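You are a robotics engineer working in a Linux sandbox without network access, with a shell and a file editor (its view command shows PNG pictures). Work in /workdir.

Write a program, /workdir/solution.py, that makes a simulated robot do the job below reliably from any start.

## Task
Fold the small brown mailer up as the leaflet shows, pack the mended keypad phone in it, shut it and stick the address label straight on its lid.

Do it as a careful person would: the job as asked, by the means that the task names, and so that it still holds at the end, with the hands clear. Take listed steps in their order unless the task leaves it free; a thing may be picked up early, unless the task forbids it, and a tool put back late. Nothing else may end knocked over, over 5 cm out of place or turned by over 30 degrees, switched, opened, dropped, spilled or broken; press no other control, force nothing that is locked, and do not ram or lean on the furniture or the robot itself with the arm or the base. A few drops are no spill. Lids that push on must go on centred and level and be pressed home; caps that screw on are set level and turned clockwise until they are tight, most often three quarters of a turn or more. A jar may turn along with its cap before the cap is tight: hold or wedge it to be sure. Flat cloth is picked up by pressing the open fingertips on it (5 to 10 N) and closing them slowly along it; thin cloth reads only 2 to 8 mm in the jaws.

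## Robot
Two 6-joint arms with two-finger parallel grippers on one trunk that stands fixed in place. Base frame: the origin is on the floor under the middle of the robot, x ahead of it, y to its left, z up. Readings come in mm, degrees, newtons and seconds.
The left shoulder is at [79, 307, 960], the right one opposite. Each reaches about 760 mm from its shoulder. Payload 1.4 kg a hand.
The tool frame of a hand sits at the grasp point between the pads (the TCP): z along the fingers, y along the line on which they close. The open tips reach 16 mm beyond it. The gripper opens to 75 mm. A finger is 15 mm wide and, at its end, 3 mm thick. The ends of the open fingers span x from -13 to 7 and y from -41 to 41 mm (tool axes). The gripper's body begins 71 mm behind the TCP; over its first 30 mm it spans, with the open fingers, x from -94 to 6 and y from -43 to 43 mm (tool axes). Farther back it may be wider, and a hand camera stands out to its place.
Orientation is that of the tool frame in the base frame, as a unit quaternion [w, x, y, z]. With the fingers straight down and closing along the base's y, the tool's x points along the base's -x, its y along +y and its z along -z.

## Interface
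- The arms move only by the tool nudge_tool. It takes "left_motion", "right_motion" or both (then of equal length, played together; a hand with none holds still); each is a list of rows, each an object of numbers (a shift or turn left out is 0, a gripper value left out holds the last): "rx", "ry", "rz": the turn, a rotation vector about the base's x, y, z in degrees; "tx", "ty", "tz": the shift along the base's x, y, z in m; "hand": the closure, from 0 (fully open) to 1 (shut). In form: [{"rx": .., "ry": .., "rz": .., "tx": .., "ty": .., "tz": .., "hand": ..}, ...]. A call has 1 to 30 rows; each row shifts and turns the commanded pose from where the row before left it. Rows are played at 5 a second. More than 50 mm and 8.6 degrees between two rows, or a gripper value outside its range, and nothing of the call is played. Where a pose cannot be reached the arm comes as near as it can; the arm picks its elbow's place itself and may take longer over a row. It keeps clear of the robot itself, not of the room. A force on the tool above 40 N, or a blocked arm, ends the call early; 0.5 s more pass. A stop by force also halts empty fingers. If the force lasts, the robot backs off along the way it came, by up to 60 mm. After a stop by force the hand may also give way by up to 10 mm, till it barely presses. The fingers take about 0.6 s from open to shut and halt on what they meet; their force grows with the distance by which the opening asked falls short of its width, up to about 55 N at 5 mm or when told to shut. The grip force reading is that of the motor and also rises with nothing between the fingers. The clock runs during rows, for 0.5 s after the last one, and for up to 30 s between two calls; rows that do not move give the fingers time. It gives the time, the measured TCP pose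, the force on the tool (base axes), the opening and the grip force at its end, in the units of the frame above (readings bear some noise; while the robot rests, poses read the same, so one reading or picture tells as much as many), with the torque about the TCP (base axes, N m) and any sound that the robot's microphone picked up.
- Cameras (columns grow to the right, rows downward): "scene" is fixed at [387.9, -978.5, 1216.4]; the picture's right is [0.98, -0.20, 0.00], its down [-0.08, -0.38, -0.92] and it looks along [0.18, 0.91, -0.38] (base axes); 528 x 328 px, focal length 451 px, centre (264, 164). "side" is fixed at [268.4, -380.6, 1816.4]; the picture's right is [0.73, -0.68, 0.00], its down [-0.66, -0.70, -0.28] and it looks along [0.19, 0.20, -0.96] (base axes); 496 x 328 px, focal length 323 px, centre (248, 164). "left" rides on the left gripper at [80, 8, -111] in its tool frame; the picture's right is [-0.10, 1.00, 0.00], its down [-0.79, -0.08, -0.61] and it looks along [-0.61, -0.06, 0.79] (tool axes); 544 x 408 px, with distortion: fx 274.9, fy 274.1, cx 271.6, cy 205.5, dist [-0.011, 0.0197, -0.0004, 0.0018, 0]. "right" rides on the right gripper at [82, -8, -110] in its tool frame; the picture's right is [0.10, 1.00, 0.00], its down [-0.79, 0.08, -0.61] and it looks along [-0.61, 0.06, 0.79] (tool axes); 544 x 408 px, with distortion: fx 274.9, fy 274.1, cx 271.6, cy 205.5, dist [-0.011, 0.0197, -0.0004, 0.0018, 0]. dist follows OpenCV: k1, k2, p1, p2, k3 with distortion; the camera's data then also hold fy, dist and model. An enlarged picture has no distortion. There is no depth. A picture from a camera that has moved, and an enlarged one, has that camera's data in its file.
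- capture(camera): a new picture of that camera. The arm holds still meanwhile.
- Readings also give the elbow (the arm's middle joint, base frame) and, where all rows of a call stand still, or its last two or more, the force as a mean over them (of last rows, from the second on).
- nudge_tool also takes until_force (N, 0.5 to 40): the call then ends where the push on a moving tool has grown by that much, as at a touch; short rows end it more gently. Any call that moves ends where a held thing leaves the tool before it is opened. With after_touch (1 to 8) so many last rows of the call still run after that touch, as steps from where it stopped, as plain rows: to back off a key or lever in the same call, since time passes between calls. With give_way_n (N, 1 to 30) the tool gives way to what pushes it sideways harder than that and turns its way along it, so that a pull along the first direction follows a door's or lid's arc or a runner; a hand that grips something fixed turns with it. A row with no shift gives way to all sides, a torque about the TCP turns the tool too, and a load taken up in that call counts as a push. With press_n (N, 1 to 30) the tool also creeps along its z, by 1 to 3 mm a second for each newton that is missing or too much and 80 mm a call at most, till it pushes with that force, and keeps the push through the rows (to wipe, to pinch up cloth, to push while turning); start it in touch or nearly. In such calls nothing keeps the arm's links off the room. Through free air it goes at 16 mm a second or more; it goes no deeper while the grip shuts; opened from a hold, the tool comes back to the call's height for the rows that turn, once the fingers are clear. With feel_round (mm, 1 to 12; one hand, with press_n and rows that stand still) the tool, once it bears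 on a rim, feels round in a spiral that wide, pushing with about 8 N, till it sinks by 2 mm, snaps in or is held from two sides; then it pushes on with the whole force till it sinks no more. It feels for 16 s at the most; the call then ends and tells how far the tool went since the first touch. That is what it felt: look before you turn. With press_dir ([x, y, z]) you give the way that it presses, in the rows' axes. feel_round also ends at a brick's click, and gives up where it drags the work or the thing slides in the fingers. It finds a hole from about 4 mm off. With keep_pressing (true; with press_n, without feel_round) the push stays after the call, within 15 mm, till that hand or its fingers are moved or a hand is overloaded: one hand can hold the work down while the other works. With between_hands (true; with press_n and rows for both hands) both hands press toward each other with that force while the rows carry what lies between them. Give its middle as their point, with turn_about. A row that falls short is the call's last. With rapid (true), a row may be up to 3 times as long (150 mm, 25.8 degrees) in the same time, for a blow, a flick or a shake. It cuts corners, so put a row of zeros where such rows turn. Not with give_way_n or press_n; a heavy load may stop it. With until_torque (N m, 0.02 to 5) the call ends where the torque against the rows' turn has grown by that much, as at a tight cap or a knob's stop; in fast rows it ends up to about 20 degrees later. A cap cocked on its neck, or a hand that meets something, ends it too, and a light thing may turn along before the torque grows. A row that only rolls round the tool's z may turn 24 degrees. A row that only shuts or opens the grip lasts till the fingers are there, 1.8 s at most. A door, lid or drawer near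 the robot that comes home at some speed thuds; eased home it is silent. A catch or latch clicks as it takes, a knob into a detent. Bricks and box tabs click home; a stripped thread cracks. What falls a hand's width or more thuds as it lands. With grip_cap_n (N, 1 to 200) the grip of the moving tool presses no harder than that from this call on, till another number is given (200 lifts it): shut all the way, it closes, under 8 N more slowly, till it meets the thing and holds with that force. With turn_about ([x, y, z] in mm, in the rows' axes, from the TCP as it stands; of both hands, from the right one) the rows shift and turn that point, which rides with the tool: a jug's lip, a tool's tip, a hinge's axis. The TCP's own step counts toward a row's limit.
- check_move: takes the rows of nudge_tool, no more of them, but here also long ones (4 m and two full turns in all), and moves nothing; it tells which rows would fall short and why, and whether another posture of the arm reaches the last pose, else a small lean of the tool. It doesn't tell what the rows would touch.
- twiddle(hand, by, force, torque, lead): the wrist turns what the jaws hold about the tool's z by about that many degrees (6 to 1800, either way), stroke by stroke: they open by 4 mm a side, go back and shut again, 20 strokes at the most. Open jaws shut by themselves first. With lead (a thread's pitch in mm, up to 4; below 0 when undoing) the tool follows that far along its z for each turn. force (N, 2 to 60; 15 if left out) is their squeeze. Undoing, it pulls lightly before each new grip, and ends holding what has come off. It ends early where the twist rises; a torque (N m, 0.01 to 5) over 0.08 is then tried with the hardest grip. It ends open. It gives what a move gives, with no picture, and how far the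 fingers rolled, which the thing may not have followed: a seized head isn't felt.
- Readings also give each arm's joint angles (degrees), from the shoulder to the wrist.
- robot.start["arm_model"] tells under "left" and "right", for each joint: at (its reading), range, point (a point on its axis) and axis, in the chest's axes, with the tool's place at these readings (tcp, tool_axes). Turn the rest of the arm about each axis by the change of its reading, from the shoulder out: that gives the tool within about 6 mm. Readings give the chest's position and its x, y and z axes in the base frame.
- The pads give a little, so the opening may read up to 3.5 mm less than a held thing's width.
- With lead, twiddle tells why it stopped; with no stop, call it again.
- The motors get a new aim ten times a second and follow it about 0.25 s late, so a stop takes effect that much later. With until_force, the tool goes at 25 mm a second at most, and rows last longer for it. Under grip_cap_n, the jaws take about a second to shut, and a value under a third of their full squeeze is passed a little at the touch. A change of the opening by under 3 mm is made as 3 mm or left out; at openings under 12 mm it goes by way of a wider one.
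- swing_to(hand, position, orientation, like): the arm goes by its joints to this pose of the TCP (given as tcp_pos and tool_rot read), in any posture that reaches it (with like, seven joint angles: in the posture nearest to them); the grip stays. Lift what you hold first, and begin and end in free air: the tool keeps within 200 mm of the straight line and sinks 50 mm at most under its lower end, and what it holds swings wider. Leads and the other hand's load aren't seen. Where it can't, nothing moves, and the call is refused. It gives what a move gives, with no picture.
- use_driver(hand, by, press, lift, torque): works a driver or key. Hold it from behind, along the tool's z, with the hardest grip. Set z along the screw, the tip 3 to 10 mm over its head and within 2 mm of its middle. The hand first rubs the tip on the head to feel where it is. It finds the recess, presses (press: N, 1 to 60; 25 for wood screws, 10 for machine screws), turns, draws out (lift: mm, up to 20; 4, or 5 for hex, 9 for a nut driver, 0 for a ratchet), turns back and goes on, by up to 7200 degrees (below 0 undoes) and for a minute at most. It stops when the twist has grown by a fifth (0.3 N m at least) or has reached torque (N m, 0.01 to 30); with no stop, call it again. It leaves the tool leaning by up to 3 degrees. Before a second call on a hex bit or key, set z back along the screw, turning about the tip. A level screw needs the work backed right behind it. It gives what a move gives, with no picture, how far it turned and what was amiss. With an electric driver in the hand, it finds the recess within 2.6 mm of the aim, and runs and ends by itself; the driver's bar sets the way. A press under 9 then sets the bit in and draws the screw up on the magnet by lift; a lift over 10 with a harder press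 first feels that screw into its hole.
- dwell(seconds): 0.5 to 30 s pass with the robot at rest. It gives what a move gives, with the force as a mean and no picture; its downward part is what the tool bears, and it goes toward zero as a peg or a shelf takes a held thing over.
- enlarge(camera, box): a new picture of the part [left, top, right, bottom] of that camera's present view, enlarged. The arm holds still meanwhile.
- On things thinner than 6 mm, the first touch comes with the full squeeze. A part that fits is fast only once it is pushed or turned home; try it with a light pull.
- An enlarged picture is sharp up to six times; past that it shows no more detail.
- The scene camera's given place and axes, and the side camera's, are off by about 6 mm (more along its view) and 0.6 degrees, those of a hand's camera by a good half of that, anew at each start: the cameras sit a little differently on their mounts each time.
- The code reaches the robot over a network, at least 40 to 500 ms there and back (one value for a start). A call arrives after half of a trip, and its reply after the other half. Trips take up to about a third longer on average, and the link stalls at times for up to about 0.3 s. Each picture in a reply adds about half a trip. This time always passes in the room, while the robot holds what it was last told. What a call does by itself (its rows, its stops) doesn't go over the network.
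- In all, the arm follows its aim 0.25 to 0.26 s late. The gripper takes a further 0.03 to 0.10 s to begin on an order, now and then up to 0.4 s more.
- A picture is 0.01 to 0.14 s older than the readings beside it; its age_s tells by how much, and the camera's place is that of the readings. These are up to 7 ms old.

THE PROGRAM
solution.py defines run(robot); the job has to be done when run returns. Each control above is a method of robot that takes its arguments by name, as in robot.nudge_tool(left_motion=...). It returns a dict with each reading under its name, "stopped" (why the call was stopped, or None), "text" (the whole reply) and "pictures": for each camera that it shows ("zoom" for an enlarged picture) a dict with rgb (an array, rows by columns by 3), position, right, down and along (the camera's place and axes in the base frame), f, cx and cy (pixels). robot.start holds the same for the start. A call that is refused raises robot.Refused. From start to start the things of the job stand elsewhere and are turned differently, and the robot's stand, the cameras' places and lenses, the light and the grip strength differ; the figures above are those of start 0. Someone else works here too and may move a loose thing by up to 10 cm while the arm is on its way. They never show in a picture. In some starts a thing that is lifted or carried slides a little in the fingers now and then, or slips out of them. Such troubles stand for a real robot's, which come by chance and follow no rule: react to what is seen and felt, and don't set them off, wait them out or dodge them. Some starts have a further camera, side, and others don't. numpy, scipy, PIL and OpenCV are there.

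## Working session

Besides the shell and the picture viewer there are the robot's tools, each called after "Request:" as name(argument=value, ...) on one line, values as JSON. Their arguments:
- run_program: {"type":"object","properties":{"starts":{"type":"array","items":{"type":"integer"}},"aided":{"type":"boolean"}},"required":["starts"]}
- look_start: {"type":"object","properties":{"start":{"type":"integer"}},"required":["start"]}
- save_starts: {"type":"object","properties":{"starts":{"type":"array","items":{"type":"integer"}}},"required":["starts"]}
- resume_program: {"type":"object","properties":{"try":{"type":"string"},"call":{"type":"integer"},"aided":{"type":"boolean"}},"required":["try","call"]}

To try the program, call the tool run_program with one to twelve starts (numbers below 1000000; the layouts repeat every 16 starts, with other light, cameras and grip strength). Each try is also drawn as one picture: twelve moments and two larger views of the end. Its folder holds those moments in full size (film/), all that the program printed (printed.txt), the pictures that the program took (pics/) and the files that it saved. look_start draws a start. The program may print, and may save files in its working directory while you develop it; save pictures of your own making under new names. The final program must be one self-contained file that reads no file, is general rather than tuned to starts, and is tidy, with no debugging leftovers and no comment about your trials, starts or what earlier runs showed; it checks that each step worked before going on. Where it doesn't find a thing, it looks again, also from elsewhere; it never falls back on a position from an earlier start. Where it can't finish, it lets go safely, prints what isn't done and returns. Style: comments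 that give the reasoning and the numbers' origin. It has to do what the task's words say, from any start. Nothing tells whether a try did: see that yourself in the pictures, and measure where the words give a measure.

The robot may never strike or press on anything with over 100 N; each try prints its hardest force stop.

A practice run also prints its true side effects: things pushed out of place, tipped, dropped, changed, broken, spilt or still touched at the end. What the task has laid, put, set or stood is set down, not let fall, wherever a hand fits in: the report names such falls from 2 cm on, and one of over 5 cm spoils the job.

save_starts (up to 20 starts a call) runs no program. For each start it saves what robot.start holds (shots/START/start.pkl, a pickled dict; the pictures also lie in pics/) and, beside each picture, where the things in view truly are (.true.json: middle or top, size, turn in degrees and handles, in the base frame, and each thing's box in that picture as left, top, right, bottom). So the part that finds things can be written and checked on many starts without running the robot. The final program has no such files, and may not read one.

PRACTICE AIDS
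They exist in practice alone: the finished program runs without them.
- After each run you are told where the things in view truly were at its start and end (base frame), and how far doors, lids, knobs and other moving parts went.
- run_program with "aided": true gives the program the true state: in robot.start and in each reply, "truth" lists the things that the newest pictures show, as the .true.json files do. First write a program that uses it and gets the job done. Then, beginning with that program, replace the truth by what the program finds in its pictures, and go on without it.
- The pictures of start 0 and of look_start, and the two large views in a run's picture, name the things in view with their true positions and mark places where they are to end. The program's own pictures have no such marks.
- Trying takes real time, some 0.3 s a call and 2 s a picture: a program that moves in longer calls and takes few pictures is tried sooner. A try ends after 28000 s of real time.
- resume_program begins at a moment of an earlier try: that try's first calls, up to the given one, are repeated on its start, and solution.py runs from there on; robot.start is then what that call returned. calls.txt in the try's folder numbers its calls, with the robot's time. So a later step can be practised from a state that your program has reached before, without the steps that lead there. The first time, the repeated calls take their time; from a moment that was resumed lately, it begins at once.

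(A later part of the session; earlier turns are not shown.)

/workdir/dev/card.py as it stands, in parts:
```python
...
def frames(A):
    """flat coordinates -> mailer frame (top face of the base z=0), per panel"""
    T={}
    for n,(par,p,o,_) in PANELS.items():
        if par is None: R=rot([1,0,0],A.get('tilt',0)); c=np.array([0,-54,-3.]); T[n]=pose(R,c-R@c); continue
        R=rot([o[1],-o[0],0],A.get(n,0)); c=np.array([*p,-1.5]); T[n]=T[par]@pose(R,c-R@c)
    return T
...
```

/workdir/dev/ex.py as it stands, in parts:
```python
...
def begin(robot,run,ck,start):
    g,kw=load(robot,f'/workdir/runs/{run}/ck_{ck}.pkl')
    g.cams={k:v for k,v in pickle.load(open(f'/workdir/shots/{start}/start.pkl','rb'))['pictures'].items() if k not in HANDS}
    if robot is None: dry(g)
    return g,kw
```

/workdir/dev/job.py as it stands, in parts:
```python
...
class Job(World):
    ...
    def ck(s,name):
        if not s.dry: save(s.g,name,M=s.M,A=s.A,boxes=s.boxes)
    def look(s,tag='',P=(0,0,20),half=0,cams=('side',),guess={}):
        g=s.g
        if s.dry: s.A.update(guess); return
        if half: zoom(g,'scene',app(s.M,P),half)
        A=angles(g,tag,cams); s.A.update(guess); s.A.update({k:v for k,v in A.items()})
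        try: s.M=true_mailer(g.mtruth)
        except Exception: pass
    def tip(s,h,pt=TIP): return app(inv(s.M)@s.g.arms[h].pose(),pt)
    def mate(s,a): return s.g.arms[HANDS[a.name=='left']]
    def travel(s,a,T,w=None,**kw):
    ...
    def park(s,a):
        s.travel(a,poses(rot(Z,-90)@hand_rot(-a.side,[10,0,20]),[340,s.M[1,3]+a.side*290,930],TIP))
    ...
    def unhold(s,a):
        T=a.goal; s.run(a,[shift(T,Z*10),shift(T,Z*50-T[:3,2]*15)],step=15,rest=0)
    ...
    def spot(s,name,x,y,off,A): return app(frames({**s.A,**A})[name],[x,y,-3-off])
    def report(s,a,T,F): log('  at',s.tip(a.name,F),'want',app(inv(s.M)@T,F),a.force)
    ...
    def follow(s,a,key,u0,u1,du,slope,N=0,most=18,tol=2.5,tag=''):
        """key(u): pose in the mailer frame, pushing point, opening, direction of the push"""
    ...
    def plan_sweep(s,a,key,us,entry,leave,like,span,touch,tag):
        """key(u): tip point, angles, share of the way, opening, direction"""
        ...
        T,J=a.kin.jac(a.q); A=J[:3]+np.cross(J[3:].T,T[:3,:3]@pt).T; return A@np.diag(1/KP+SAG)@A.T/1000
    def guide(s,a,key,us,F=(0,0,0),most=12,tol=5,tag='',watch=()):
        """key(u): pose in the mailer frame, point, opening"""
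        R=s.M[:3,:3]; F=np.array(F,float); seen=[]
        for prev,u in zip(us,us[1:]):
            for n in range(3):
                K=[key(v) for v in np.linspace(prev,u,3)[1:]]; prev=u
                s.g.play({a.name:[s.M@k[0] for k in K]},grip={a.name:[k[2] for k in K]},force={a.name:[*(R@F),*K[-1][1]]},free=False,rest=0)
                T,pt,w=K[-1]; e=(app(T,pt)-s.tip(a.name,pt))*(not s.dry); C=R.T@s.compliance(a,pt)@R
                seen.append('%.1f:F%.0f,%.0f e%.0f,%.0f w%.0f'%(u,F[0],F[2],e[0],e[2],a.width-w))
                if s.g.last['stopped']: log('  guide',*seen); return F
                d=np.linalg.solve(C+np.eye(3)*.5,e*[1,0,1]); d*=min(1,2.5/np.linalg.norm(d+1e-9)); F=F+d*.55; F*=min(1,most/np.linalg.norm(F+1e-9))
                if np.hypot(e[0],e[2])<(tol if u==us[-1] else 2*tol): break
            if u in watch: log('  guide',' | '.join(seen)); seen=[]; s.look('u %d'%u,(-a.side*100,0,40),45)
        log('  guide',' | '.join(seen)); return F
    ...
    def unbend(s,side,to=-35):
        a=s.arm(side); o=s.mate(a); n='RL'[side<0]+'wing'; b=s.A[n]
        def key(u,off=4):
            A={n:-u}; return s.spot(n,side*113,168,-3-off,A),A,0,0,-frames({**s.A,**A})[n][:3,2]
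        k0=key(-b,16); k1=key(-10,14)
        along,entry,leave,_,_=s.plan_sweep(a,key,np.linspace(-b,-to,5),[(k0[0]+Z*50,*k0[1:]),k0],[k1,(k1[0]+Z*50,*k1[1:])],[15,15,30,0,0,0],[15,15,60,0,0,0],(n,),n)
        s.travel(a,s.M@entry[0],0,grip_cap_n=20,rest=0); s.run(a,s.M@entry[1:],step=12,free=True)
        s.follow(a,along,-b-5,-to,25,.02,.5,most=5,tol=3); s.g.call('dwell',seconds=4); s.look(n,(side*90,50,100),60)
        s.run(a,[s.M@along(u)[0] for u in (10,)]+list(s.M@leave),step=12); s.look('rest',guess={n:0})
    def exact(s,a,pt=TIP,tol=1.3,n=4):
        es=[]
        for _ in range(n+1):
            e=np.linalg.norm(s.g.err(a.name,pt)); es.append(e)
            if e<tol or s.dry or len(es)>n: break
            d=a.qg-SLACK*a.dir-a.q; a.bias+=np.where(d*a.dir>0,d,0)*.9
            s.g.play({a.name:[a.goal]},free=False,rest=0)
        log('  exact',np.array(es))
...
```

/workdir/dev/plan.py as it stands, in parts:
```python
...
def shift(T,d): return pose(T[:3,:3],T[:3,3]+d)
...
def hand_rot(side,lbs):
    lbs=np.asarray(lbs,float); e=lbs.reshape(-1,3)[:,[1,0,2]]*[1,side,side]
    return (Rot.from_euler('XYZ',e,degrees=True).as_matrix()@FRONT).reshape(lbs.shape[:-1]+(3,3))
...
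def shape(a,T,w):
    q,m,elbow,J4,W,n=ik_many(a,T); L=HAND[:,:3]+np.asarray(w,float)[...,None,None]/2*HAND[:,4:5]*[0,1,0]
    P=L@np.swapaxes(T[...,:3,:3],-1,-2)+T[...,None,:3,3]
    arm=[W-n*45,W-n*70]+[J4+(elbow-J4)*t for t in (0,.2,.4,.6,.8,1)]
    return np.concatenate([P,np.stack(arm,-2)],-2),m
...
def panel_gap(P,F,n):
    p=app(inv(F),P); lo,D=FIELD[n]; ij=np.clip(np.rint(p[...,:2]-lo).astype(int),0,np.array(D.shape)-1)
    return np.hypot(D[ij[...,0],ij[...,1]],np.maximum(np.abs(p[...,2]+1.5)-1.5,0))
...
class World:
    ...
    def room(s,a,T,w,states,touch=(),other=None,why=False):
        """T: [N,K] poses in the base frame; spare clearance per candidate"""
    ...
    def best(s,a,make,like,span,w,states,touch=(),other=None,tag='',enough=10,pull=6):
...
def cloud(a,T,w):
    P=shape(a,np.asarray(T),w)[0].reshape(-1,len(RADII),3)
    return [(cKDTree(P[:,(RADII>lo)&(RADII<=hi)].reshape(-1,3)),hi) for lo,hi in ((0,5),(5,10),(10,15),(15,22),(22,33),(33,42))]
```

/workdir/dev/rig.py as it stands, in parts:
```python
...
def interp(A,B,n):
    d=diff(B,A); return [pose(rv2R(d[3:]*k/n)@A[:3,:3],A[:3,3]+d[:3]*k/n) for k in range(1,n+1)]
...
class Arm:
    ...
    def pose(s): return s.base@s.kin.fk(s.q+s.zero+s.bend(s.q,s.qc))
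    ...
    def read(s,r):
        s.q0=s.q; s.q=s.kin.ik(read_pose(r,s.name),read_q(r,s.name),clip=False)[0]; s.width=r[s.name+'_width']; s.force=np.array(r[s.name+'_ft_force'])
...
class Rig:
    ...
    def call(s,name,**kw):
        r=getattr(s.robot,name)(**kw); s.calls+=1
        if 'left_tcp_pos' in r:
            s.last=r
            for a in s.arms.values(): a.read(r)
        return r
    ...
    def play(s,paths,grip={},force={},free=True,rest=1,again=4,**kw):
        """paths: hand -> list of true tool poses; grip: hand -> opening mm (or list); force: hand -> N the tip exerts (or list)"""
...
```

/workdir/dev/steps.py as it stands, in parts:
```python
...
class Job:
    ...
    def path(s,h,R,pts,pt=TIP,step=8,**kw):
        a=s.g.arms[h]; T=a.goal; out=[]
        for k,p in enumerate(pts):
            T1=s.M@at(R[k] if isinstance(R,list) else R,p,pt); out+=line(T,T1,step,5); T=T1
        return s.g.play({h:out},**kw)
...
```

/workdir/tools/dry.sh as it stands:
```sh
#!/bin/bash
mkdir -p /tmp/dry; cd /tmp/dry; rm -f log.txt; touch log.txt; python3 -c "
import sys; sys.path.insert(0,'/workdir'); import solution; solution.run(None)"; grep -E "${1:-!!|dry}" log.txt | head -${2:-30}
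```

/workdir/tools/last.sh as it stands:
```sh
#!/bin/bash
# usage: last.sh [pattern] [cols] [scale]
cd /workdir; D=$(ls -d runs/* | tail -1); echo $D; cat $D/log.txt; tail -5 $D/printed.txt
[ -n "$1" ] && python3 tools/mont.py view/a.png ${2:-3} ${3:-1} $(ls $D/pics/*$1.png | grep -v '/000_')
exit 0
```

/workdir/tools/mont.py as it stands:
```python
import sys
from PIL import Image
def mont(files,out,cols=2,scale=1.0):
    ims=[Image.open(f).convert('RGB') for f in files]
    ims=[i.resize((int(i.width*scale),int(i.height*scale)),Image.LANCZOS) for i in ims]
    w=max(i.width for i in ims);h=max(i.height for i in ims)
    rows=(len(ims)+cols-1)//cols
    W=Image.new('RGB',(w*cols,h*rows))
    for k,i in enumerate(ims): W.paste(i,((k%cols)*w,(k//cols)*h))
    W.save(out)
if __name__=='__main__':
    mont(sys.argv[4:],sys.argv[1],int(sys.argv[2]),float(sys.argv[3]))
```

```bash
cd /workdir && cat dev/rig.py dev/base.py dev/blank.py
```

```text
from blank import *
TABLE=740.; CARD=3.
RAD=np.pi/180
SAG=np.array([0,.045,-.07,.72,.85,0])*RAD
SLACK=np.array([-.165,-.07,-.04,-.02,-.06,-.03])*RAD
BAND=np.array([.2,1.0,.95,.75,.7,.6])*RAD
KP=np.array([80,80,80,10,10,10.])
TIP=np.array([0,0,16.])
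def interp(A,B,n):
    d=diff(B,A); return [pose(rv2R(d[3:]*k/n)@A[:3,:3],A[:3,3]+d[:3]*k/n) for k in range(1,n+1)]
def line(A,B,step=30,turn=6):
    d=diff(B,A); return interp(A,B,int(max(1,np.ceil(np.linalg.norm(d[:3])/step),np.ceil(np.linalg.norm(d[3:])/RAD/turn))))
def at(R,p,pt=TIP): return pose(R,np.asarray(p,float)-R@np.asarray(pt,float))
class Arm:
    def __init__(s,name,st):
        s.name=name; s.kin=Kin(st['arm_model'][name]); s.side=1 if name=='left' else -1
        s.q=s.kin.ik(read_pose(st,name),read_q(st,name),clip=False)[0]
        s.qc=s.q.copy(); s.Tc=read_pose(st,name)
        s.X=inv(s.Tc)@campose(st['pictures'][name])
        s.x=np.zeros(18); s.x[16]=-0.9; s.setcal(s.x)
        s.bias=np.zeros(6); s.band=BAND.copy(); s.P=np.tile(np.diag([.4,.2])**2*RAD**2,(6,1,1)); s.extra=np.zeros(6)
        s.dir=np.zeros(6); s.goal=s.pose(); s.qg=s.q.copy(); s.width=st[name+'_width']; s.grip=0.
    def setcal(s,x):
        s.x=x; O=pose(None,s.kin.pt[0]); s.base=O@pose(rv2R(x[15:18]*RAD),x[12:15])@inv(O); s.zero=x[:6]*RAD; s.mount=s.X@pose(rv2R(x[9:12]*RAD),x[6:9])
    def gravity(s,q):
        T,pts,axs,_=s.kin.chain(q)
        c=np.array([(pts[1]+pts[2])/2,(pts[2]+pts[3])/2,pts[4],pts[5],app(T,[-45,0,-110])]); m=np.array([1.47,.98,.47,.40,.55])
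        d=((c[None]-pts[:,None])*(m*(np.arange(1,6)>=np.arange(6)[:,None]))[...,None]).sum(1)/1000
        return -9.81*(axs[:,0]*d[:,1]-axs[:,1]*d[:,0])
    def load(s,q,qc):
        d=qc-q-s.bias; b=s.bandat(q); return KP*(d-np.clip(d,-b,b))
    def bend(s,q,qc): return SAG*(s.gravity(q)-s.load(q,qc))+SLACK*np.clip((qc-q)/BAND,-1,1)
    def stiffness(s,pt,n):
        T,J=s.kin.jac(s.q); t=J.T@np.r_[n,np.cross(T[:3,:3]@pt,n)]; return 1000/(t*t*(1/KP+SAG)).sum()
    def felt(s,pt=TIP):
        T,J=s.kin.jac(s.q); A=(J[:3]+np.cross(J[3:].T,T[:3,:3]@pt).T).T/1000; w=1/(KP*BAND)
        return np.linalg.lstsq(A*w[:,None],s.load(s.q,s.qc)*w,rcond=None)[0]
    def pose(s): return s.base@s.kin.fk(s.q+s.zero+s.bend(s.q,s.qc))
    def tip(s): return app(s.pose(),TIP)
    def solve(s,T,seed):
        o=s.zero+SAG*s.gravity(seed); q,e=s.kin.ik(inv(s.base)@T,seed+o); return q-s.zero-SAG*s.gravity(q),e
    def bandat(s,q):
        d=s.band.copy(); d[1]+=0.13*RAD*(abs(s.gravity(q)[1])-7); return d
    def plan(s,path,forces):
        qs=s.q.copy(); sg=s.dir.copy(); q=s.qg; out=[]; s.moved=np.zeros(6); s.worst=0
        for T,F in zip(path,forces):
            q,e=s.solve(T,q); s.worst=max(s.worst,e); dq=q-SLACK*np.sign(q-qs)*0-qs; mv=np.abs(dq)>0.12*RAD
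            s.moved=np.where(mv&(np.sign(dq)!=sg),0,s.moved)+np.abs(dq)*mv
            sg=np.where(mv,np.sign(dq),sg); qs=np.where(mv,q,qs)
            J=s.kin.jac(q)[1]; r=T[:3,:3]@(F[3:6] if len(F)>3 else TIP); tq=F[6:9] if len(F)>6 else 0; F=F[:3]
            out.append(q+s.bias+s.extra+sg*(s.bandat(q)*0.9-SLACK)+(J.T@np.r_[F,np.cross(r,F)+tq])/1000*(1/KP+SAG))
        s.dir=sg; s.qg=q; s.goal=path[-1]; s.push=forces[-1]
        return out
    def read(s,r):
        s.q0=s.q; s.q=s.kin.ik(read_pose(r,s.name),read_q(r,s.name),clip=False)[0]; s.width=r[s.name+'_width']; s.force=np.array(r[s.name+'_ft_force'])
    def resync(s,r):
        s.Tc=read_pose(r,s.name); s.qc=s.q.copy(); s.qg=s.q.copy(); s.goal=s.pose(); s.dir=np.zeros(6)
    def learn(s):
        d=s.bandat(s.q)
        if np.abs(s.qc-s.q-s.bias-s.dir*d).max()>4*RAD: log('  !! off its command',s.name,(s.qc-s.q)/RAD)
        for i in range(6):
            s.P[i]+=np.diag([.12,.03])**2*RAD**2
            if s.moved[i]>0.8*RAD:
                H=np.array([1,s.dir[i]]); k=s.P[i]@H/(H@s.P[i]@H+(.2*RAD)**2); e=s.qc[i]-s.q[i]-s.bias[i]-s.dir[i]*d[i]
                e=np.clip(e,-RAD,RAD); s.bias[i]+=k[0]*e; s.band[i]+=k[1]*e; s.P[i]-=np.outer(k,H@s.P[i])
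class Rig:
    def __init__(s,robot):
        s.robot=robot; st=robot.start; s.arms={h:Arm(h,st) for h in HANDS}; s.calls=0; s.last=st; s.cams={k:v for k,v in st["pictures"].items() if k not in HANDS}; s.left=s.arms['left']; s.right=s.arms['right']
    def __getstate__(s): return {k:v for k,v in s.__dict__.items() if k not in('robot',)}
    def call(s,name,**kw):
        r=getattr(s.robot,name)(**kw); s.calls+=1
        if 'left_tcp_pos' in r:
            s.last=r
            for a in s.arms.values(): a.read(r)
        return r
    def capture(s,cam):
        r=s.call('capture',camera=cam); s.truth=r.get('truth'); return r['pictures'][cam]
    def play(s,paths,grip={},force={},free=True,rest=1,again=4,**kw):
        """paths: hand -> list of true tool poses; grip: hand -> opening mm (or list); force: hand -> N the tip exerts (or list)"""
        n=max(len(p) for p in paths.values()); cmd={}; gr={}; full={}; Fs={}; idx=[]
        for h,p in paths.items():
            a=s.arms[h]; p=list(p)+[p[-1]]*(n-len(p)); F=np.array(force.get(h,[0,0,0]),float); F=np.tile(F,(n,1)) if F.ndim==1 else np.vstack([F]+[F[-1:]]*(n-len(F)))
            full[h]=p; Fs[h]=F; qs=a.plan(p,F); cmd[h]=[a.Tc]+[a.kin.fk(q) for q in qs]; a.qc=qs[-1]
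            if a.worst>2: log('  !! %s short by %.0f'%(h,a.worst)); assert a.worst<15
            g=grip.get(h); g=[a.grip]*n if g is None else [1-g/75]*n if np.isscalar(g) else [1-v/75 for v in list(g)+[g[-1]]*(n-len(g))]
            gr[h]=np.clip(g,0,1); a.grip=gr[h][-1]; a.Tc=cmd[h][-1]
        rows={h:[] for h in paths}
        for k in range(n):
            ds={h:diff(cmd[h][k+1],cmd[h][k]) for h in paths}
            m=int(max(max(np.ceil(np.linalg.norm(d[:3])/49),np.ceil(np.linalg.norm(d[3:])/RAD/8.5),1) for d in ds.values()))
            idx+=[k]*m
            for h,d in ds.items():
                rows[h]+=[dict(zip(('tx','ty','tz','rx','ry','rz','hand'),map(float,np.r_[d[:3]/m/1000,d[3:]/RAD/m,gr[h][k]])))]*m
        for h in paths: rows[h]+=[{'hand':float(gr[h][-1])}]*rest
        N=len(rows[h])
        for k in range(0,N,30):
            r=s.call('nudge_tool',**{h+'_motion':rows[h][k:k+30] for h in paths},**kw)
            note=[l for l in r.get('text','').split('\n') if l and not l.startswith(('t:','left_','right_','chest')) and 'joints allow' not in l]
            note=[l for l in note if not l.startswith('stops so far')]
            if note: log('  note#%d'%s.calls,' | '.join(note)[:600])
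            if r['stopped']:
                for h,a in s.arms.items():
                    if h not in paths and np.any(getattr(a,'push',0)): full[h]=[a.goal]*n; gr[h]=np.full(n,a.grip); Fs[h]=np.tile(a.push,(n,1))
                    a.resync(r)
                if 'left the tool' in r['stopped'] and again:
                    i=(idx+[n-1]*30)[k+int(r['stopped'].split('row ')[1].split()[0])-1]
                    return s.play({h:full[h][i:] for h in full},{h:list(75*(1-gr[h][i:])) for h in full},{h:Fs[h][i:] for h in full},False,rest,again-1,**kw)
                break
        if free and not r['stopped']:
            for h in paths: s.arms[h].learn()
        return r
    def move(s,goals,step=30,turn=6,**kw):
        return s.play({h:line(s.arms[h].goal,T,step,turn) for h,T in goals.items()},**kw)
    def err(s,h,pt=TIP):
        a=s.arms[h]; return app(a.pose(),pt)-app(a.goal,pt)
    def settle(s,hands,tol=1.2,n=4,mask=(1,1,1),force={},**kw):
        for _ in range(n):
            todo=[h for h in hands if np.linalg.norm(s.err(h)*mask)>tol]
            if not todo: return True
            for h in todo:
                a=s.arms[h]; e=a.qg-SLACK*a.dir-a.q
                a.extra+=np.where(e*a.dir>0,e,0)
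            s.play({h:[s.arms[h].goal] for h in todo},free=False,force=force,**kw)
        return False
    def views(s,h,M,n=7,seed=0):
        a=s.arms[h]; rng=np.random.default_rng(seed); c=app(M,[0,30,0]); out=[]; cand=[]
        while len(cand)<60:
            az=rng.uniform(-30,110)*-a.side; R=rot([0,0,1],az)@rot([0,1,0],-rng.uniform(-15,45))@rot([1,0,0],rng.uniform(-30,30))@DOWN
            al=R@np.array([-0.45,0,0.89]); p=c+[*rng.uniform(-40,40,2),0]-al*rng.uniform(200,290)/-al[2]-R@np.array([80,0,-111.])
            if p[2]<860 or p[0]<200 or p[0]>520 or p[1]*a.side>330: continue
            T=pose(R,p); q,e=a.solve(T,a.q)
            if e>1 or np.min(np.minimum(q-a.kin.lim[:,0],a.kin.lim[:,1]-q))<0.15: continue
            cand.append((T,q))
        Q=np.array([q for _,q in cand]); Q=(Q-Q.mean(0))/Q.std(0); pick=[int(np.argmax((Q**2).sum(1)))]
        while len(pick)<n: pick.append(int(np.argmax(np.min([((Q-Q[k])**2).sum(1) for k in pick],0))))
        pick.sort(key=lambda k:cand[k][1][5])
        return [cand[k][0] for k in pick]
    def calibrate(s,M):
        obs=[]
        for h,a in s.arms.items():
            for T in s.views(h,M):
                s.move({h:T},step=40,turn=7,grip={h:0},rest=2); c=s.capture(h)
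                Tc,med,n=fit_cam(c,inv(M)@a.pose()@a.mount)
                if med<0.3 and n>100: obs.append((a,a.q+a.bend(a.q,a.qc),Tc,fit_cam.info))
                else: log('  bad view',h,med,n)
            s.home([h])
        M=s.solve_cal(M,obs); return M
    def solve_cal(s,M0,obs):
        sig=np.r_[2,2,1,np.tile(np.r_[[2]*6,3,3,3,.3,.3,.3,10,10,5,1,1,1],2)]; x0=np.zeros(39); x0[3+16]=x0[21+16]=-0.9; x=x0.copy()
        for it in range(4):
            M=M0@pose(rot([0,0,1],x[2]),[x[0],x[1],0]); A=[];b=[];R=[]
            for k,a in enumerate(s.arms.values()): a.setcal(x[3+18*k:21+18*k].copy())
            for a,q,Tc,info in obs:
                T,J=a.kin.jac(q+a.zero); T=a.base@T; C=T@a.mount
                def local(J,p0): return np.vstack([C[:3,:3].T@(J[:3]+np.cross(J[3:].T,C[:3,3]-p0).T),C[:3,:3].T@J[3:]*200])
                Jq=local(J,T[:3,3])*RAD; B=np.zeros((6,39)); k=3+18*HANDS.index(a.name); unit=np.diag([1,1,1,RAD,RAD,RAD])
                B[:,k:k+18]=np.hstack([Jq,np.diag([1,1,1]+[200*RAD]*3),local(unit,a.kin.pt[0])])
                JM=np.zeros((6,3));JM[:3,:2]=M[:3,:2];JM[5,2]=RAD; B[:,:3]=-local(JM,M[:3,3])
                D=inv(C)@M@Tc; e=np.r_[D[:3,3],R2rv(D[:3,:3])*200]
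                Lw=np.linalg.inv(np.linalg.cholesky(np.linalg.inv(info)*.36+Jq@Jq.T*.05**2+np.eye(6)*.01))
                A.append(Lw@B);b.append(Lw@e);R.append(pd(diff(M@Tc@inv(a.mount),T)))
            x=x+np.linalg.lstsq(np.vstack(A+[np.diag(1/sig)]),np.concatenate(b+[(x0-x)/sig]),rcond=None)[0]
        for a in s.arms.values(): a.goal=a.pose(); a.qg=a.q.copy(); log('cal',a.name,a.x)
        log('cal rms',np.round(np.sqrt((np.array(R)**2).mean(0)),2).tolist(),len(obs))
        return M
    def home(s,hands=HANDS):
        s.move({h:pose(s.arms[h].goal[:3,:3],np.r_[s.arms[h].goal[:2,3],max(s.arms[h].goal[2,3],920)]) for h in hands},step=40,rest=0)
        s.move({h:pose(DOWN,[280,s.arms[h].side*400,980]) for h in hands},step=45,turn=7)
LOG=[]
def log(*a):
    with open('log.txt','a') as f: print(*a,file=f)
def save(rig,name,**kw):
    pickle.dump((rig,kw),open(f'ck_{name}.pkl','wb')); log('== checkpoint',name,'call',rig.calls,'t',rig.last['t'])
def load(robot,path):
    rig,kw=pickle.load(open(path,'rb')); rig.robot=robot; return rig,kw
def true_mailer(truth):
    m=[t for t in truth if t['name']=='small brown mailer'][0]
    return pose(rot([0,0,1],m['yaw']),m['centre'][:2]+[TABLE+CARD])
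def fit_fixed(c,M):
    """fixed camera's pose in the world from the flat blank"""
    return M@fit_cam(c,inv(M)@campose(c))[0]
SHORT={'right ':'R','left ':'L','front ':'f','back ':'b','inner wall':'in','outer wall':'out','wall top':'top','lid wing':'wing','tuck flap':'tuck','fwall':'front','bwall':'back'}
def angles(g,tag='',cams=('side',)):
    A={};m=None
    for c in cams:
        g.capture(c)
        for t in g.truth or []:
            if 'now' in t:
                n=t['name'][19:]
                for k,v in SHORT.items(): n=n.replace(k,v)
                A[n]=int(t['now'])
            if t['name']=='small brown mailer': m=t; g.mtruth=[t]
    log('   [%s #%d]'%(tag,g.calls),m and (m['centre'],m['yaw'],m['tilt']),' '.join('%s=%d'%kv for kv in sorted(A.items()) if abs(kv[1])>0),'| seen',len(A))
    return A
def zoom(g,cam,P,half):
    c=g.cams[cam]; uv=project(c,campose(c),np.array(P,float))[0]; H,W=c['rgb'].shape[:2]; w=half*W/H
    u=np.clip(uv[0],w,W-w); v=np.clip(uv[1],half,H-half)
    r=g.call('enlarge',camera=cam,box=[int(u-w),int(v-half),int(u+w),int(v+half)]); g.truth=r.get('truth'); return r['pictures']['zoom']
import numpy as np, cv2, time, pickle
from scipy.spatial.transform import Rotation as Rot
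np.set_printoptions(precision=1,suppress=True,linewidth=200)
HANDS=('left','right')
def rot(axis,deg):
    a=np.asarray(axis,float); return cv2.Rodrigues(a/np.linalg.norm(a)*np.radians(deg))[0]
def rv2R(v): return cv2.Rodrigues(np.asarray(v,float))[0]
def R2rv(R): return Rot.from_matrix(R).as_rotvec()
def pose(R=None,p=(0,0,0)):
    T=np.eye(4); T[:3,3]=p
    if R is not None: T[:3,:3]=R
    return T
def inv(T): return pose(T[:3,:3].T,-T[:3,:3].T@T[:3,3])
def app(T,P): return np.asarray(P,float)@T[:3,:3].T+T[:3,3]
def q2R(q): return Rot.from_quat([q[1],q[2],q[3],q[0]]).as_matrix()
def read_pose(r,h): return pose(q2R(r[h+'_tool_rot']),r[h+'_tcp_pos'])
def diff(A,B): return np.r_[A[:3,3]-B[:3,3],R2rv(A[:3,:3]@B[:3,:3].T)]
def pd(d): return np.r_[d[:3],np.degrees(d[3:])]
DOWN=np.diag([-1.,1,-1])
IDX=[0,1,3,4,5,6]
class Kin:
    def __init__(s,m):
        s.at=np.radians(m['at'])[IDX]; s.lim=np.radians(m['range'])[IDX]
        s.pt=np.array(m['point'])[IDX]+[0,0,960]; s.ax=np.array(m['axis'])[IDX]; s.ax/=np.linalg.norm(s.ax,axis=1)[:,None]
        s.T0=pose(Rot.from_matrix(np.array(m['tool_axes']).T).as_matrix(),np.array(m['tcp'])+[0,0,960])
    def chain(s,q):
        R=np.eye(3);p=np.zeros(3);pts=np.empty((6,3));axs=np.empty((6,3));Ts=[]
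        for i in range(6):
            pts[i]=R@s.pt[i]+p;axs[i]=R@s.ax[i]
            R=R@rv2R(s.ax[i]*(q[i]-s.at[i])); p=pts[i]-R@s.pt[i]; Ts.append(pose(R,p))
        return Ts[-1]@s.T0,pts,axs,Ts
    def fk(s,q): return s.chain(q)[0]
    def jac(s,q):
        T,pts,axs,_=s.chain(q); return T,np.vstack([np.cross(axs,T[:3,3]-pts).T,axs.T])
    def ik(s,T,q,iters=40,clip=True):
        W=np.array([1,1,1,200,200,200.]); q=np.array(q,float)
        for _ in range(iters):
            Tq,J=s.jac(q); e=diff(T,Tq)*W
            if np.abs(e).max()<0.01: break
            J=J*W[:,None]; dq=np.linalg.solve(J.T@J+np.eye(6)*10,J.T@e)
            q=q+dq*min(1,0.4/np.abs(dq).max())
            if clip: q=np.clip(q,s.lim[:,0],s.lim[:,1])
        return q,np.linalg.norm(diff(T,s.fk(q))*W)
def read_q(r,h): return np.radians(r[h+'_joint angles'])[IDX]
def tool(z,x=None,y=None):
    z=np.array(z,float); z/=np.linalg.norm(z)
    if x is not None:
        x=np.array(x,float); x-=z*(x@z); x/=np.linalg.norm(x); y=np.cross(z,x)
    else:
        y=np.array(y,float); y-=z*(y@z); y/=np.linalg.norm(y); x=np.cross(y,z)
    return np.stack([x,y,z],1)
def campose(c): return pose(Rot.from_matrix(np.stack([c['right'],c['down'],c['along']],1)).as_matrix(),c['position'])
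def project(c,T,P):
    d=app(inv(T),P); x=d[...,0]/d[...,2]; y=d[...,1]/d[...,2]
    if 'dist' in c:
        k1,k2,p1,p2,k3=c['dist']; r2=np.minimum(x*x+y*y,3); k=1+k1*r2+k2*r2*r2+k3*r2**3
        x,y=x*k+2*p1*x*y+p2*(r2+2*x*x), y*k+p1*(r2+2*y*y)+2*p2*x*y
    return np.stack([c['f']*x+c['cx'],c.get('fy',c['f'])*y+c['cy']],-1),d[...,2]
from base import *
from scipy.optimize import least_squares
# right half of the outline, from the front notch to the tuck flap's middle
HALF=[(0,-91.1),(5.6,-92.6),(9.6,-96.6),(11.1,-102),(90.8,-102),(90.8,-100),(114,-98.4),(140,-84.4),(140,-60.5),(137,-57.3),
      (137,-55.1),(142,-55.1),(142,-51.6),(194.3,-48.5),(194.3,-38),(196.4,-36.5),(196.4,-20.5),(194.3,-19),(194.3,19),(196.4,20.5),(196.4,36.5),(194.3,38),(194.3,48.5),(142,51.6),(142,55.1),(137,55.1),
      (137,57.3),(140,60.5),(140,84.4),(114,98.4),(90.8,100),(90.8,101.5),(83,101.5),(83,105.5),(89,106.8),(100,113.9),(109.6,126.3),(116.4,139.3),(121,149.3),(121,186.5),(82.4,200.2),(82.4,206.3),(77.5,206.3),(77.5,228.5),(75.2,235.8),(70.8,242),(64.6,246.2),(57.5,248.4),(0,248.4)]
OUT=np.array(HALF+[(-x,y) for x,y in HALF[-2:0:-1]])
def samples(poly,step=4,closed=True):
    P=[];N=[]
    for a,b in zip(poly,np.roll(poly,-1,0)):
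        L=np.linalg.norm(b-a)
        if L<5: continue
        t=(b-a)/L; n=max(1,int(L/step))
        for k in range(n): P.append(a+(b-a)*(k+.5)/n);N.append([t[1],-t[0]])
    return np.array(P),np.array(N)
def brown(rgb):
    f=rgb.astype(np.float32)+4
    return np.log(f[...,0]/f[...,2])
def bil(img,uv):
    return cv2.remap(img,uv[...,0].astype(np.float32),uv[...,1].astype(np.float32),cv2.INTER_LINEAR,borderMode=cv2.BORDER_REPLICATE)
def fit_cam(c,Tc,off=0.5,ret=False,outline=None):
    """Tc: camera pose in the blank frame (top face z=0)"""
    P,N=samples(OUT if outline is None else outline); P3=np.c_[P,0*P[:,0]]; Q3=np.c_[P+N,0*P[:,0]]; T3=np.c_[P+N[:,::-1]*[-1,1],0*P[:,0]]
    rgb=c['rgb'].astype(np.float32); H,W=rgb.shape[:2]
    B=cv2.GaussianBlur(brown(c['rgb']),(0,0),0.7); lum=cv2.GaussianBlur(rgb.mean(2),(0,0),1)
    dark=cv2.morphologyEx((rgb.max(2)<60).astype(np.uint8),cv2.MORPH_OPEN,np.ones((5,5))); dark=cv2.dilate(dark,np.ones((9,9))).astype(np.float32)
    D=cv2.GaussianBlur(rgb[...,0]-rgb[...,2],(0,0),0.6)
    for rng_ in (40,25,12,6,4,3,3):
        uv,z=project(c,Tc,P3); t=project(c,Tc,T3)[0]-uv; t/=np.linalg.norm(t,axis=1)[:,None]; n=t[:,::-1]*[1,-1]
        n*=np.sign(((project(c,Tc,Q3)[0]-uv)*n).sum(1))[:,None]
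        ok=(z>20)&(uv[:,0]>4)&(uv[:,0]<W-4)&(uv[:,1]>4)&(uv[:,1]<H-4)
        s=np.arange(-rng_-1,rng_+1.01,0.25); pts=uv[:,None]+s[None,:,None]*n[:,None]-off
        pr=bil(D,pts); g=(pr[:,:-8]-pr[:,8:]); g=g*(bil(dark,pts)[:,4:-4]<0.5); sm=s[4:-4]
        k=g.argmax(1); gm=g.max(1); w=np.clip(g-0.6*gm[:,None],0,None)*(np.abs(sm[None]-sm[k][:,None])<2.5); d=(w*sm).sum(1)/(w.sum(1)+1e-9)
        ok&=(gm>12)&(bil(dark,(uv+d[:,None]*n)[None])[0]<0.1)
        tgt=uv+d[:,None]*n
        def res(x): return ((project(c,Tc@pose(rv2R(x[3:]/200),x[:3]),P3[ok])[0]-tgt[ok])*n[ok]).sum(1)
        r=least_squares(res,np.zeros(6),loss='cauchy',f_scale=max(0.4,rng_/8))
        Tc=Tc@pose(rv2R(r.x[3:]/200),r.x[:3])
    e=res(r.x*0)
    fit_cam.info=r.jac.T@r.jac
    if ret: return Tc,P[ok],N[ok],e,np.abs(((project(c,Tc,Q3)[0]-uv)*n).sum(1))[ok]
    return Tc,np.median(np.abs(e)),ok.sum()
```

```bash
cd /workdir && mkdir -p /tmp/dry && cd /tmp/dry && cat > /tmp/t.py <<'E'
import sys; sys.path.insert(0,'/workdir/dev')
from job import *
g,kw=begin(None,'059_start10','u7',10); s=Job(g,**kw); a=g.right
print(s.A); print(s.tip('right'),a.width)
P=shape(a,a.pose()[None],a.width)[0][0]; Pm=app(inv(s.M),P)
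print(Pm[FINGER][:6], Pm[FINGER][len(Pm[FINGER])//2:][:6])
for l in (0,10,17,25,35,50,70):
    F=frames({**s.A,'lid':l}); d=panel_gap(P,s.M@F['Rwing'],'Rwing')-RADII; print(l,d.min(),Pm[d.argmin()])
    W=app(F['Rwing'],np.c_[PANELS['Rwing'][3],-1.5*np.ones(8)]); print('   ',W[1:5].tolist().__repr__()[:0],*W[1:5])
E
python3 /tmp/t.py
```

```text
{'Rin': 101, 'Lin': 101, 'Rtop': 77, 'Ltop': 77, 'Rfear': 90, 'Lfear': 89, 'Rout': 90, 'Lout': 89, 'Rbear': 90, 'Lbear': 89, 'front': 90, 'Lwing': 81, 'back': 91, 'lid': 17, 'Rwing': 81, 'tuck': 98}
[ 87.1 -16.1  53.9] 55.4
[[ 88.  -45.7  58.4]
 [ 93.4 -45.2  53.4]
 [ 94.  -46.2  63.7]
 [ 99.1 -45.8  59.1]
 [104.2 -45.3  54.4]
 [101.6 -46.8  70.4]] [[ 84.   13.2  59.5]
 [ 89.5  13.6  54.6]
 [ 89.9  14.3  64.9]
 [ 95.   14.7  60.3]
 [100.1  15.1  55.6]
 [ 97.3  15.6  71.7]]
0 7.751027061184139 [97.3 15.6 71.7]
     [83.1 46.2 51.2] [84.8 35.2 58.1] [86.3 25.5 70.3] [87.4 18.5 83.2]
10 2.4690005586544523 [89.9 14.3 64.9]
     [83.1 45.5 49.9] [84.8 33.4 54.8] [86.3 21.8 65.1] [87.4 12.7 76.6]
17 -1.5334262388610447 [89.9 14.3 64.9]
     [83.1 45.1 48.9] [84.8 32.6 52.3] [86.3 19.7 61.2] [87.4  9.3 71.5]
25 -1.553134992265842 [84.  13.2 59.5]
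     [83.1 44.8 47.8] [84.8 32.  49.4] [86.3 18.  56.4] [87.4  6.3 65.1]
35 -2.419901209378952 [84.  13.2 59.5]
     [83.1 44.7 46.3] [84.8 31.8 45.7] [86.3 16.8 50.1] [87.4  3.8 56.7]
50 -2.8 [84.  13.2 59.5]
     [83.1 45.1 44.1] [84.8 32.7 40.2] [86.3 17.1 40.6] [87.4  2.8 43.6]
70 -2.42477267958846 [84.  13.2 59.5]
     [83.1 46.4 41.5] [84.8 36.1 33.6] [86.3 21.3 28.6] [87.4  6.8 26.5]
```

```bash
cd /workdir && python3 - <<'E'
s=open('dev/job.py').read()
s=s.replace("def guide(s,a,key,us,F=(0,0,0),most=12,tol=5,tag='',watch=()):","def guide(s,a,key,us,F=(0,0,0),most=12,tol=5,tag='',watch=(),k=0,C0=None):")
s=s.replace("(u,F[0],F[2],e[0],e[2],a.width-w))","(u,F[k],F[2],e[k],e[2],a.width-w))").replace("e*[1,0,1]); d*=","e*[1-k,k,1]); d*=").replace("if np.hypot(e[0],e[2])<(tol","if np.hypot(e[k],e[2])<(tol").replace("s.look('u %d'%u,(-a.side*100,0,40),45)","s.look('u %d'%u,C0 or (-a.side*100,0,40),45)")
s+='''    def flatten_tuck(s,a,r=27,X=20):
        b=s.A['tuck']; l0=s.A.get('lid',0); X=X*a.side; C=(0,40,140); o=s.mate(a)
        # tuck, stand-off, gap behind the lid
        K=np.array([[b,30,12],[b,8,12],[75,1,10],[95,1,8],[115,0,4],[135,0,0],[155,0,0]],float)
        def key(u,x):
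            k=[np.interp(u,np.arange(len(K)),c) for c in K.T]; A={'lid':l0*(u<2),'tuck':k[0]}; p=s.spot('tuck',X,207+r,k[1],A); R=hand_rot(-a.side,[x[0],x[1],90]); sg=np.sign(R[1,1])
            w=(55.5+k[2]-p[1])/abs(R[1,1]); pt=TIP+[0,-sg*w/2,0]; return at(R,p,pt),pt,w,A
        us=np.arange(len(K)); W=np.array([key(u,(0,0))[2] for u in us])
        T,x=s.best(a,lambda x:np.array([[key(u,v)[0] for u in us] for v in x]),[10,-8],[15,12],W,[{**s.A,**key(u,(0,0))[3]} for u in us],('tuck','lid'),cloud(o,[o.goal],o.width),tag='flat')
        along=lambda u:key(u,x)[:3]; M=s.M
        s.travel(a,T[0],along(0)[2],grip_cap_n=30,rest=0); s.run(a,T[1:2],step=10,free=True,w=along(1)[2]); s.exact(a,along(1)[1],2,2)
        F=s.guide(a,along,[1,2,3,4,5,6],(0,.3,-2),most=14,tol=4,k=1,watch=(3,4,5,6),C0=C)
        s.g.play({a.name:[a.goal]*6},grip={a.name:0},force={a.name:-Z*3},free=False); log(a.width); s.look('flat',C,45); s.g.call('dwell',seconds=8)
        s.g.play({a.name:[a.pose()]*3},grip={a.name:[20,40,60]},free=False,rest=0); s.run(a,[shift(a.goal,Z*55)],step=12); s.look('rest',C,45,guess={'tuck':100})
'''
open('dev/job.py','w').write(s)
E
cat > solution.py <<'E'
import sys; sys.path.insert(0,'/workdir/dev')
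from job import *
def run(robot):
    g,kw=begin(robot,'059_start10','tuck',10); s=j=Job(g,**kw); o=g.right; a=g.left
    s.flatten_tuck(a); s.unhold(o); s.park(o); s.look('free',(0,0,80),70); s.ck('flat')
    l0=s.A.get('lid',0); X=-25
    def key(u,off=3): A={'lid':u}; return s.spot('lid',X,192,off,A),A,np.clip(u/70,0,1),0,frames({**s.A,**A})['lid'][:3,2]
    k0=key(l0,16)
    along,entry,leave,_,_=s.plan_sweep(a,key,np.linspace(l0,90,7),[(k0[0]+Z*45,*k0[1:]),k0],[key(90,10),key(90,60)],[30,-20,60,15,10,60],[20,15,60,15,20,60],('lid','tuck'),'lid')
    s.travel(a,s.M@entry[0],0,grip_cap_n=20,rest=0); s.run(a,s.M@entry[1:],step=12,free=True); N=.5; M=s.M
    for u0,u1 in ((l0-5,25),(25,45),(45,60),(60,72)):
        N=s.follow(a,along,u0,u1,12,.02,N,most=6,tol=3); s.look('lid %d'%u1,(0,0,70),60); s.M=M; s.ck('lid%d'%u1)
        if not s.dry and s.A['lid']<u1-10: break
E
tools/dry.sh 'plan|!!|room|aim|want|dry'
```

```text
  plan flat left [25  4] {'reach': -1, 'tuck': 10, 'lid': 10}
  !! travel left {'reach': -1, 'tuck': 13, 'front': 16}
  plan lid left [ 41  -7 105  13  20  83] {'tuck': 10, 'lid': 11, 'reach': 12}
```

Request:
resume_program(try="059_start10", call=658, aided=true)

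```text
start 10: the program ran to its end; ended at 1020 s after 38 calls; force stops 0; side effects: post box lid is still touched; picture: runs/060_start10/film.png
truly, at the start (base frame, mm): small brown mailer middle [401.0, 29.0, 741.0], turned -82.0 degrees; mended keypad phone middle [525.0, 246.0, 748.0], turned -43.0 degrees; small brown mailer inside top [405.0, 29.0, 743.0], turned -82.0 degrees; address label middle [524.0, -251.0, 815.0], turned -97.0 degrees; small brown mailer left inner wall middle [376.0, 199.0, 741.0], turned to 0.0 degrees (shut 90.0, open 0.0); small brown mailer left wall top middle [380.0, 172.0, 741.0], turned to 0.0 degrees (shut 90.0, open 0.0); label feeder middle [562.0, -256.0, 777.0], turned -97.0 degrees; small brown mailer left front ear middle [309.0, 130.0, 741.0], turned to -0.0 degrees (shut 90.0, open 0.0); small brown mailer left outer wall middle [384.0, 145.0, 741.0], turned to 0.0 degrees (shut 90.0, open 0.0); small brown mailer right inner wall middle [425.0, -141.0, 741.0], turned to 0.0 degrees (shut 90.0, open 0.0); small brown mailer right front ear middle [341.0, -94.0, 741.0], turned to -0.0 degrees (shut 90.0, open 0.0); small brown mailer right wall top middle [421.0, -115.0, 741.0], turned to 0.0 degrees (shut 90.0, open 0.0); small brown mailer left back ear middle [461.0, 151.0, 741.0], turned to 0.0 degrees (shut 90.0, open 0.0)
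truly, at the end (base frame, mm): small brown mailer middle [385.0, -1.0, 741.0], turned -87.0 degrees; mended keypad phone middle [393.0, -15.0, 751.0], turned -91.0 degrees; small brown mailer inside top [389.0, 0.0, 743.0], turned -87.0 degrees; address label middle [524.0, -251.0, 815.0], turned -97.0 degrees; small brown mailer tuck flap middle [409.0, 1.0, 889.0], turned to 97.1 degrees (shut 90.0, open 0.0); small brown mailer lid middle [433.0, 2.0, 842.0], turned to 3.6 degrees (shut 90.0, open 0.0); small brown mailer left lid wing middle [411.0, 86.0, 842.0], turned to 81.3 degrees (shut 90.0, open 0.0); small brown mailer left wall top middle [380.0, 89.0, 790.0], turned to 77.4 degrees (shut 90.0, open 0.0); small brown mailer back wall middle [438.0, 2.0, 766.0], turned to 91.4 degrees (shut 90.0, open 0.0); small brown mailer right lid wing middle [421.0, -83.0, 842.0], turned to 81.5 degrees (shut 90.0, open 0.0); small brown mailer left inner wall middle [380.0, 86.0, 767.0], turned to 101.5 degrees (shut 90.0, open 0.0); small brown mailer left outer wall middle [380.0, 93.0, 766.0], turned to 89.6 degrees (shut 90.0, open 0.0); small brown mailer front wall middle [331.0, -4.0, 765.0], turned to 90.4 degrees (shut 90.0, open 0.0); small brown mailer right wall top middle [390.0, -91.0, 790.0], turned to 77.0 degrees (shut 90.0, open 0.0); small brown mailer right back ear middle [420.0, -89.0, 764.0], turned to 89.5 degrees (shut 90.0, open 0.0); small brown mailer right inner wall middle [390.0, -87.0, 767.0], turned to 102.0 degrees (shut 90.0, open 0.0)
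truly, parts that move: small brown mailer left inner wall turns from 90 (shut) to 0 (open) degrees: 0 at the start, 0 to 101.5 on the way, 101.5 at the end; small brown mailer left wall top turns from 90 (shut) to 0 (open) degrees: 0 at the start, 0 to 77.4 on the way, 77.4 at the end; small brown mailer left front ear turns from 90 (shut) to 0 (open) degrees: -0 at the start, -0 to 89.5 on the way, 89.5 at the end; small brown mailer left outer wall turns from 90 (shut) to 0 (open) degrees: 0 at the start, 0 to 89.6 on the way, 89.6 at the end; small brown mailer right inner wall turns from 90 (shut) to 0 (open) degrees: 0 at the start, 0 to 102 on the way, 102 at the end; small brown mailer right front ear turns from 90 (shut) to 0 (open) degrees: -0 at the start, -0 to -0 on the way, -0 at the end; small brown mailer right wall top turns from 90 (shut) to 0 (open) degrees: 0 at the start, 0 to 77 on the way, 77 at the end; small brown mailer left back ear turns from 90 (shut) to 0 (open) degrees: 0 at the start, 0 to 89.5 on the way, 89.5 at the end
```

```bash
cd /workdir && tools/last.sh zoom 4 0.65 | grep -v plan | sed 's/ | seen.*//' | sed -E 's/ [LR](in|top|out|bear|fear)=[0-9]+//g' | cut -c1-330
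```

```text
runs/060_start10
  !! travel left {'reach': -1, 'tuck': 13, 'front': 16}
  exact [2.4 2.5 1.3]
  guide 2.0:F0,-2 e1,-1 w0 | 3.0:F0,-2 e-2,-4 w0
   [u 3 #666] ([416.0, 5.0, 741.0], -90.0, 0) Lwing=81 Rwing=81 back=90 front=90 tuck=88
  guide 4.0:F0,-3 e-2,-9 w-0 | 4.0:F0,-4 e-1,-6 w-0
   [u 4 #670] ([416.0, 5.0, 741.0], -90.0, 0) Lwing=81 Rwing=81 back=90 front=90 tuck=108
  guide 5.0:F0,-5 e0,-4 w-0
   [u 5 #673] ([416.0, 5.0, 741.0], -90.0, 0) Lwing=81 Rwing=81 back=90 front=90 tuck=136
  guide 6.0:F1,-5 e-1,-5 w-1 | 6.0:F1,-6 e-0,1 w-1
   [u 6 #677] ([416.0, 5.0, 741.0], -90.0, 0) Lwing=81 Rwing=81 back=90 front=90 lid=1 tuck=161
  guide 
5.6
   [flat #680] ([416.0, 5.0, 741.0], -90.0, 0) Lwing=81 Rwing=81 back=90 front=90 lid=4 tuck=172
   [rest #685] ([416.0, 5.0, 741.0], -90.0, 0) Lwing=81 Rwing=81 back=90 front=90 lid=-2 tuck=97
  !! off its command right [-0.3 -2.5  1.2 -0.8  1.2 -2. ]
   [free #689] ([416.0, 5.0, 741.0], -90.0, 0) Lwing=81 Rwing=81 back=90 front=90 lid=-2 tuck=97
== checkpoint flat call 689 t 1009.9
  follow  5>7(0.7N e-3 p2 f0.1) 17>15(0.3N e2 p4 f0.2) 25>25(0.8N e-1 p3 f0.2)
   [lid 25 #696] ([385.0, -1.0, 741.0], -87.0, 0) Lwing=81 Rwing=81 back=91 front=90 lid=3 tuck=97
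== checkpoint lid25 call 696 t 1019.1
```

View /workdir/view/a.png

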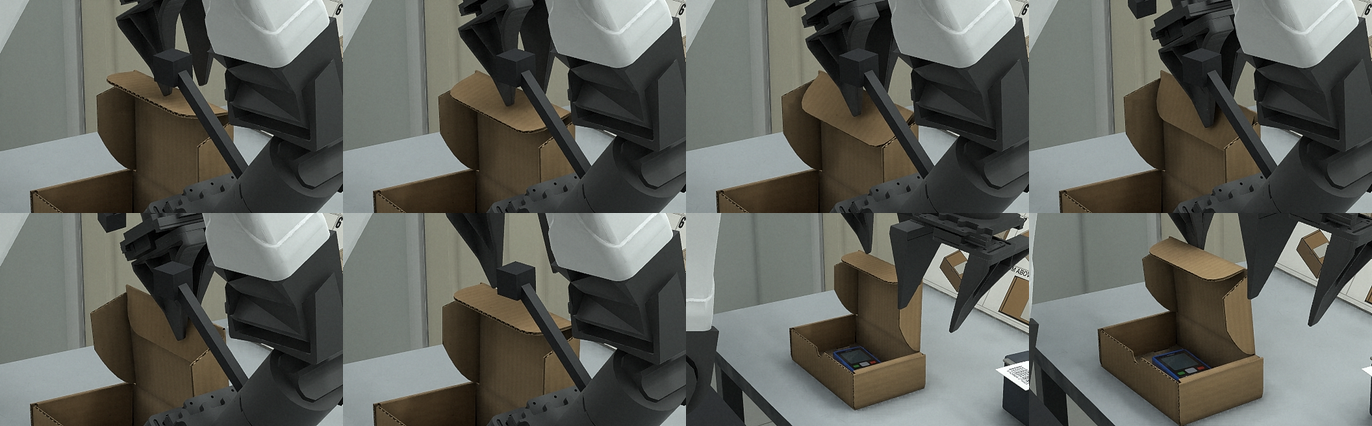

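```bash
cd /workdir && python3 - <<'E'
s=open('dev/job.py').read()
s=s.replace("def flatten_tuck(s,a,r=27,X=20):","def flatten_tuck(s,a,r=27,X=20,keep=False):")
s=s.replace("K=np.array([[b,30,12],[b,8,12],[75,1,10],[95,1,8],","K=np.array([[b,30,12],[b,8,12],[max(75,b),1,10],[max(95,b+8),1,8],")
s=s.replace("s.g.call('dwell',seconds=8)\n        s.g.play({a.name:[a.pose()]*3},grip={a.name:[20,40,60]}","s.g.call('dwell',seconds=4)\n        if keep: return\n        s.g.play({a.name:[a.pose()]*3},grip={a.name:[20,40,60]}")
s+='''    def close_lid(s,a,r=27):
        M=s.M; L=inv(M)@a.pose(); X=app(L,TIP)[0]; sg=np.sign(L[1,1]); R0=L[:3,:3]; C=(0,0,70)
        # lid, tuck, tilt, force, more opening
        K=np.array([[0,172,0,4,0],[12,172,12,6,0],[25,165,21,4,0],[38,152,27,3,0],[50,138,32,2.5,0],[60,128,36,2.2,0],[69,122,40,2.2,0],[77,118,42,2.5,0],[78,118,36,2.5,28],[84,118,24,4,32],[90,118,15,8,32]],float)
        def key(u):
            k=[np.interp(u,np.arange(len(K)),c) for c in K.T]; A={'lid':k[0],'tuck':k[1]}; p,q=s.spot('lid',X,207-r,0,A),s.spot('tuck',X,207+r,0,A); R=rot([1,0,0],k[2])@R0
            w=abs((p-q)@R[:,1])+k[4]; pt=TIP+[0,sg*w/2,0]; return at(R,p,pt),pt,(w-2)*(k[1]<166),A,k[3]
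        us=np.arange(len(K)); log('  room',s.room(a,M@np.array([[key(u)[0] for u in us]]),np.array([key(u)[2] for u in us]),[{**s.A,**key(u)[3]} for u in us],('lid','tuck','front'),why=True))
        for u in us[1:]:
            ks=[key(v) for v in (u-.67,u-.33,u)]
            s.g.play({a.name:[M@k[0] for k in ks]},grip={a.name:[k[2] for k in ks]},force={a.name:[[0,0,-k[4],*k[1]] for k in ks]},free=False); s.report(a,M@ks[-1][0],ks[-1][1]); log('  w',a.width,ks[-1][2]); s.look('u %d'%u,C,55); s.M=M; s.ck('u%d'%u)
            if not s.dry and s.A['lid']<K[u,0]-16: return
        for N in (14,):
            s.g.play({a.name:[a.goal]*3},force={a.name:[0,0,-N,*ks[-1][1]]},free=False); s.look('press',C,55)
        s.run(a,[shift(a.goal,Z*70)],step=8); s.look('let go',C,55); s.ck('shut')
'''
open('dev/job.py','w').write(s)
E
cat > solution.py <<'E'
import sys; sys.path.insert(0,'/workdir/dev')
from job import *
def run(robot):
    g,kw=begin(robot,'060_start10','flat',10); s=j=Job(g,**kw); o=g.right; a=g.left
    s.flatten_tuck(a,keep=True,X=8); s.ck('clamped'); assert s.dry or s.A['tuck']>150
    s.close_lid(a)
E
tools/dry.sh 'plan|!!|room|aim|want|dry| w '
```

```text
  plan flat left [23  3] {'reach': 10, 'tuck': 11, 'lid': 11}
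  room {'tuck': 6, 'lid': 6, 'front': 17}
  at [  8.7  40.3 123.4] want [  9.5  39.3 123.1] [0. 0. 0.]
  w 0.0 0.0
  at [  8.6  23.4 117.9] want [  9.5  22.4 117.8] [0. 0. 0.]
  w 7.953338087654874 7.953338087654872
  at [  8.5   8.1 108.8] want [  9.5   7.2 108.9] [0. 0. 0.]
  w 13.879808722053797 13.879808722053797
  at [ 8.5 -3.9 97.6] want [ 9.5 -4.8 97.8] [0. 0. 0.]
  w 20.021063872343213 20.02106387234322
  at [  8.8 -11.7  87.7] want [  9.5 -12.8  86.8] [0. 0. 0.]
  w 24.257910973522854 24.257910973522854
  at [  8.8 -17.2  76.8] want [  9.5 -18.3  75.9] [0. 0. 0.]
  w 26.757280356814363 26.757280356814356
  at [  8.9 -20.5  66.5] want [  9.5 -21.7  65.5] [0. 0. 0.]
  w 28.38080108906732 28.380801089067322
  at [ 10.6 -21.9  65.1] want [  9.5 -22.   64.2] [0. 0. 0.]
  w 56.1055601754186 56.1055601754186
  at [ 11.2 -22.7  57.6] want [  9.5 -23.4  56.1] [0. 0. 0.]
  w 57.36517304218012 57.36517304218012
  at [ 12.7 -21.5  51.7] want [  9.5 -24.   48. ] [0. 0. 0.]
  w 53.01572156644629 53.01572156644629
```

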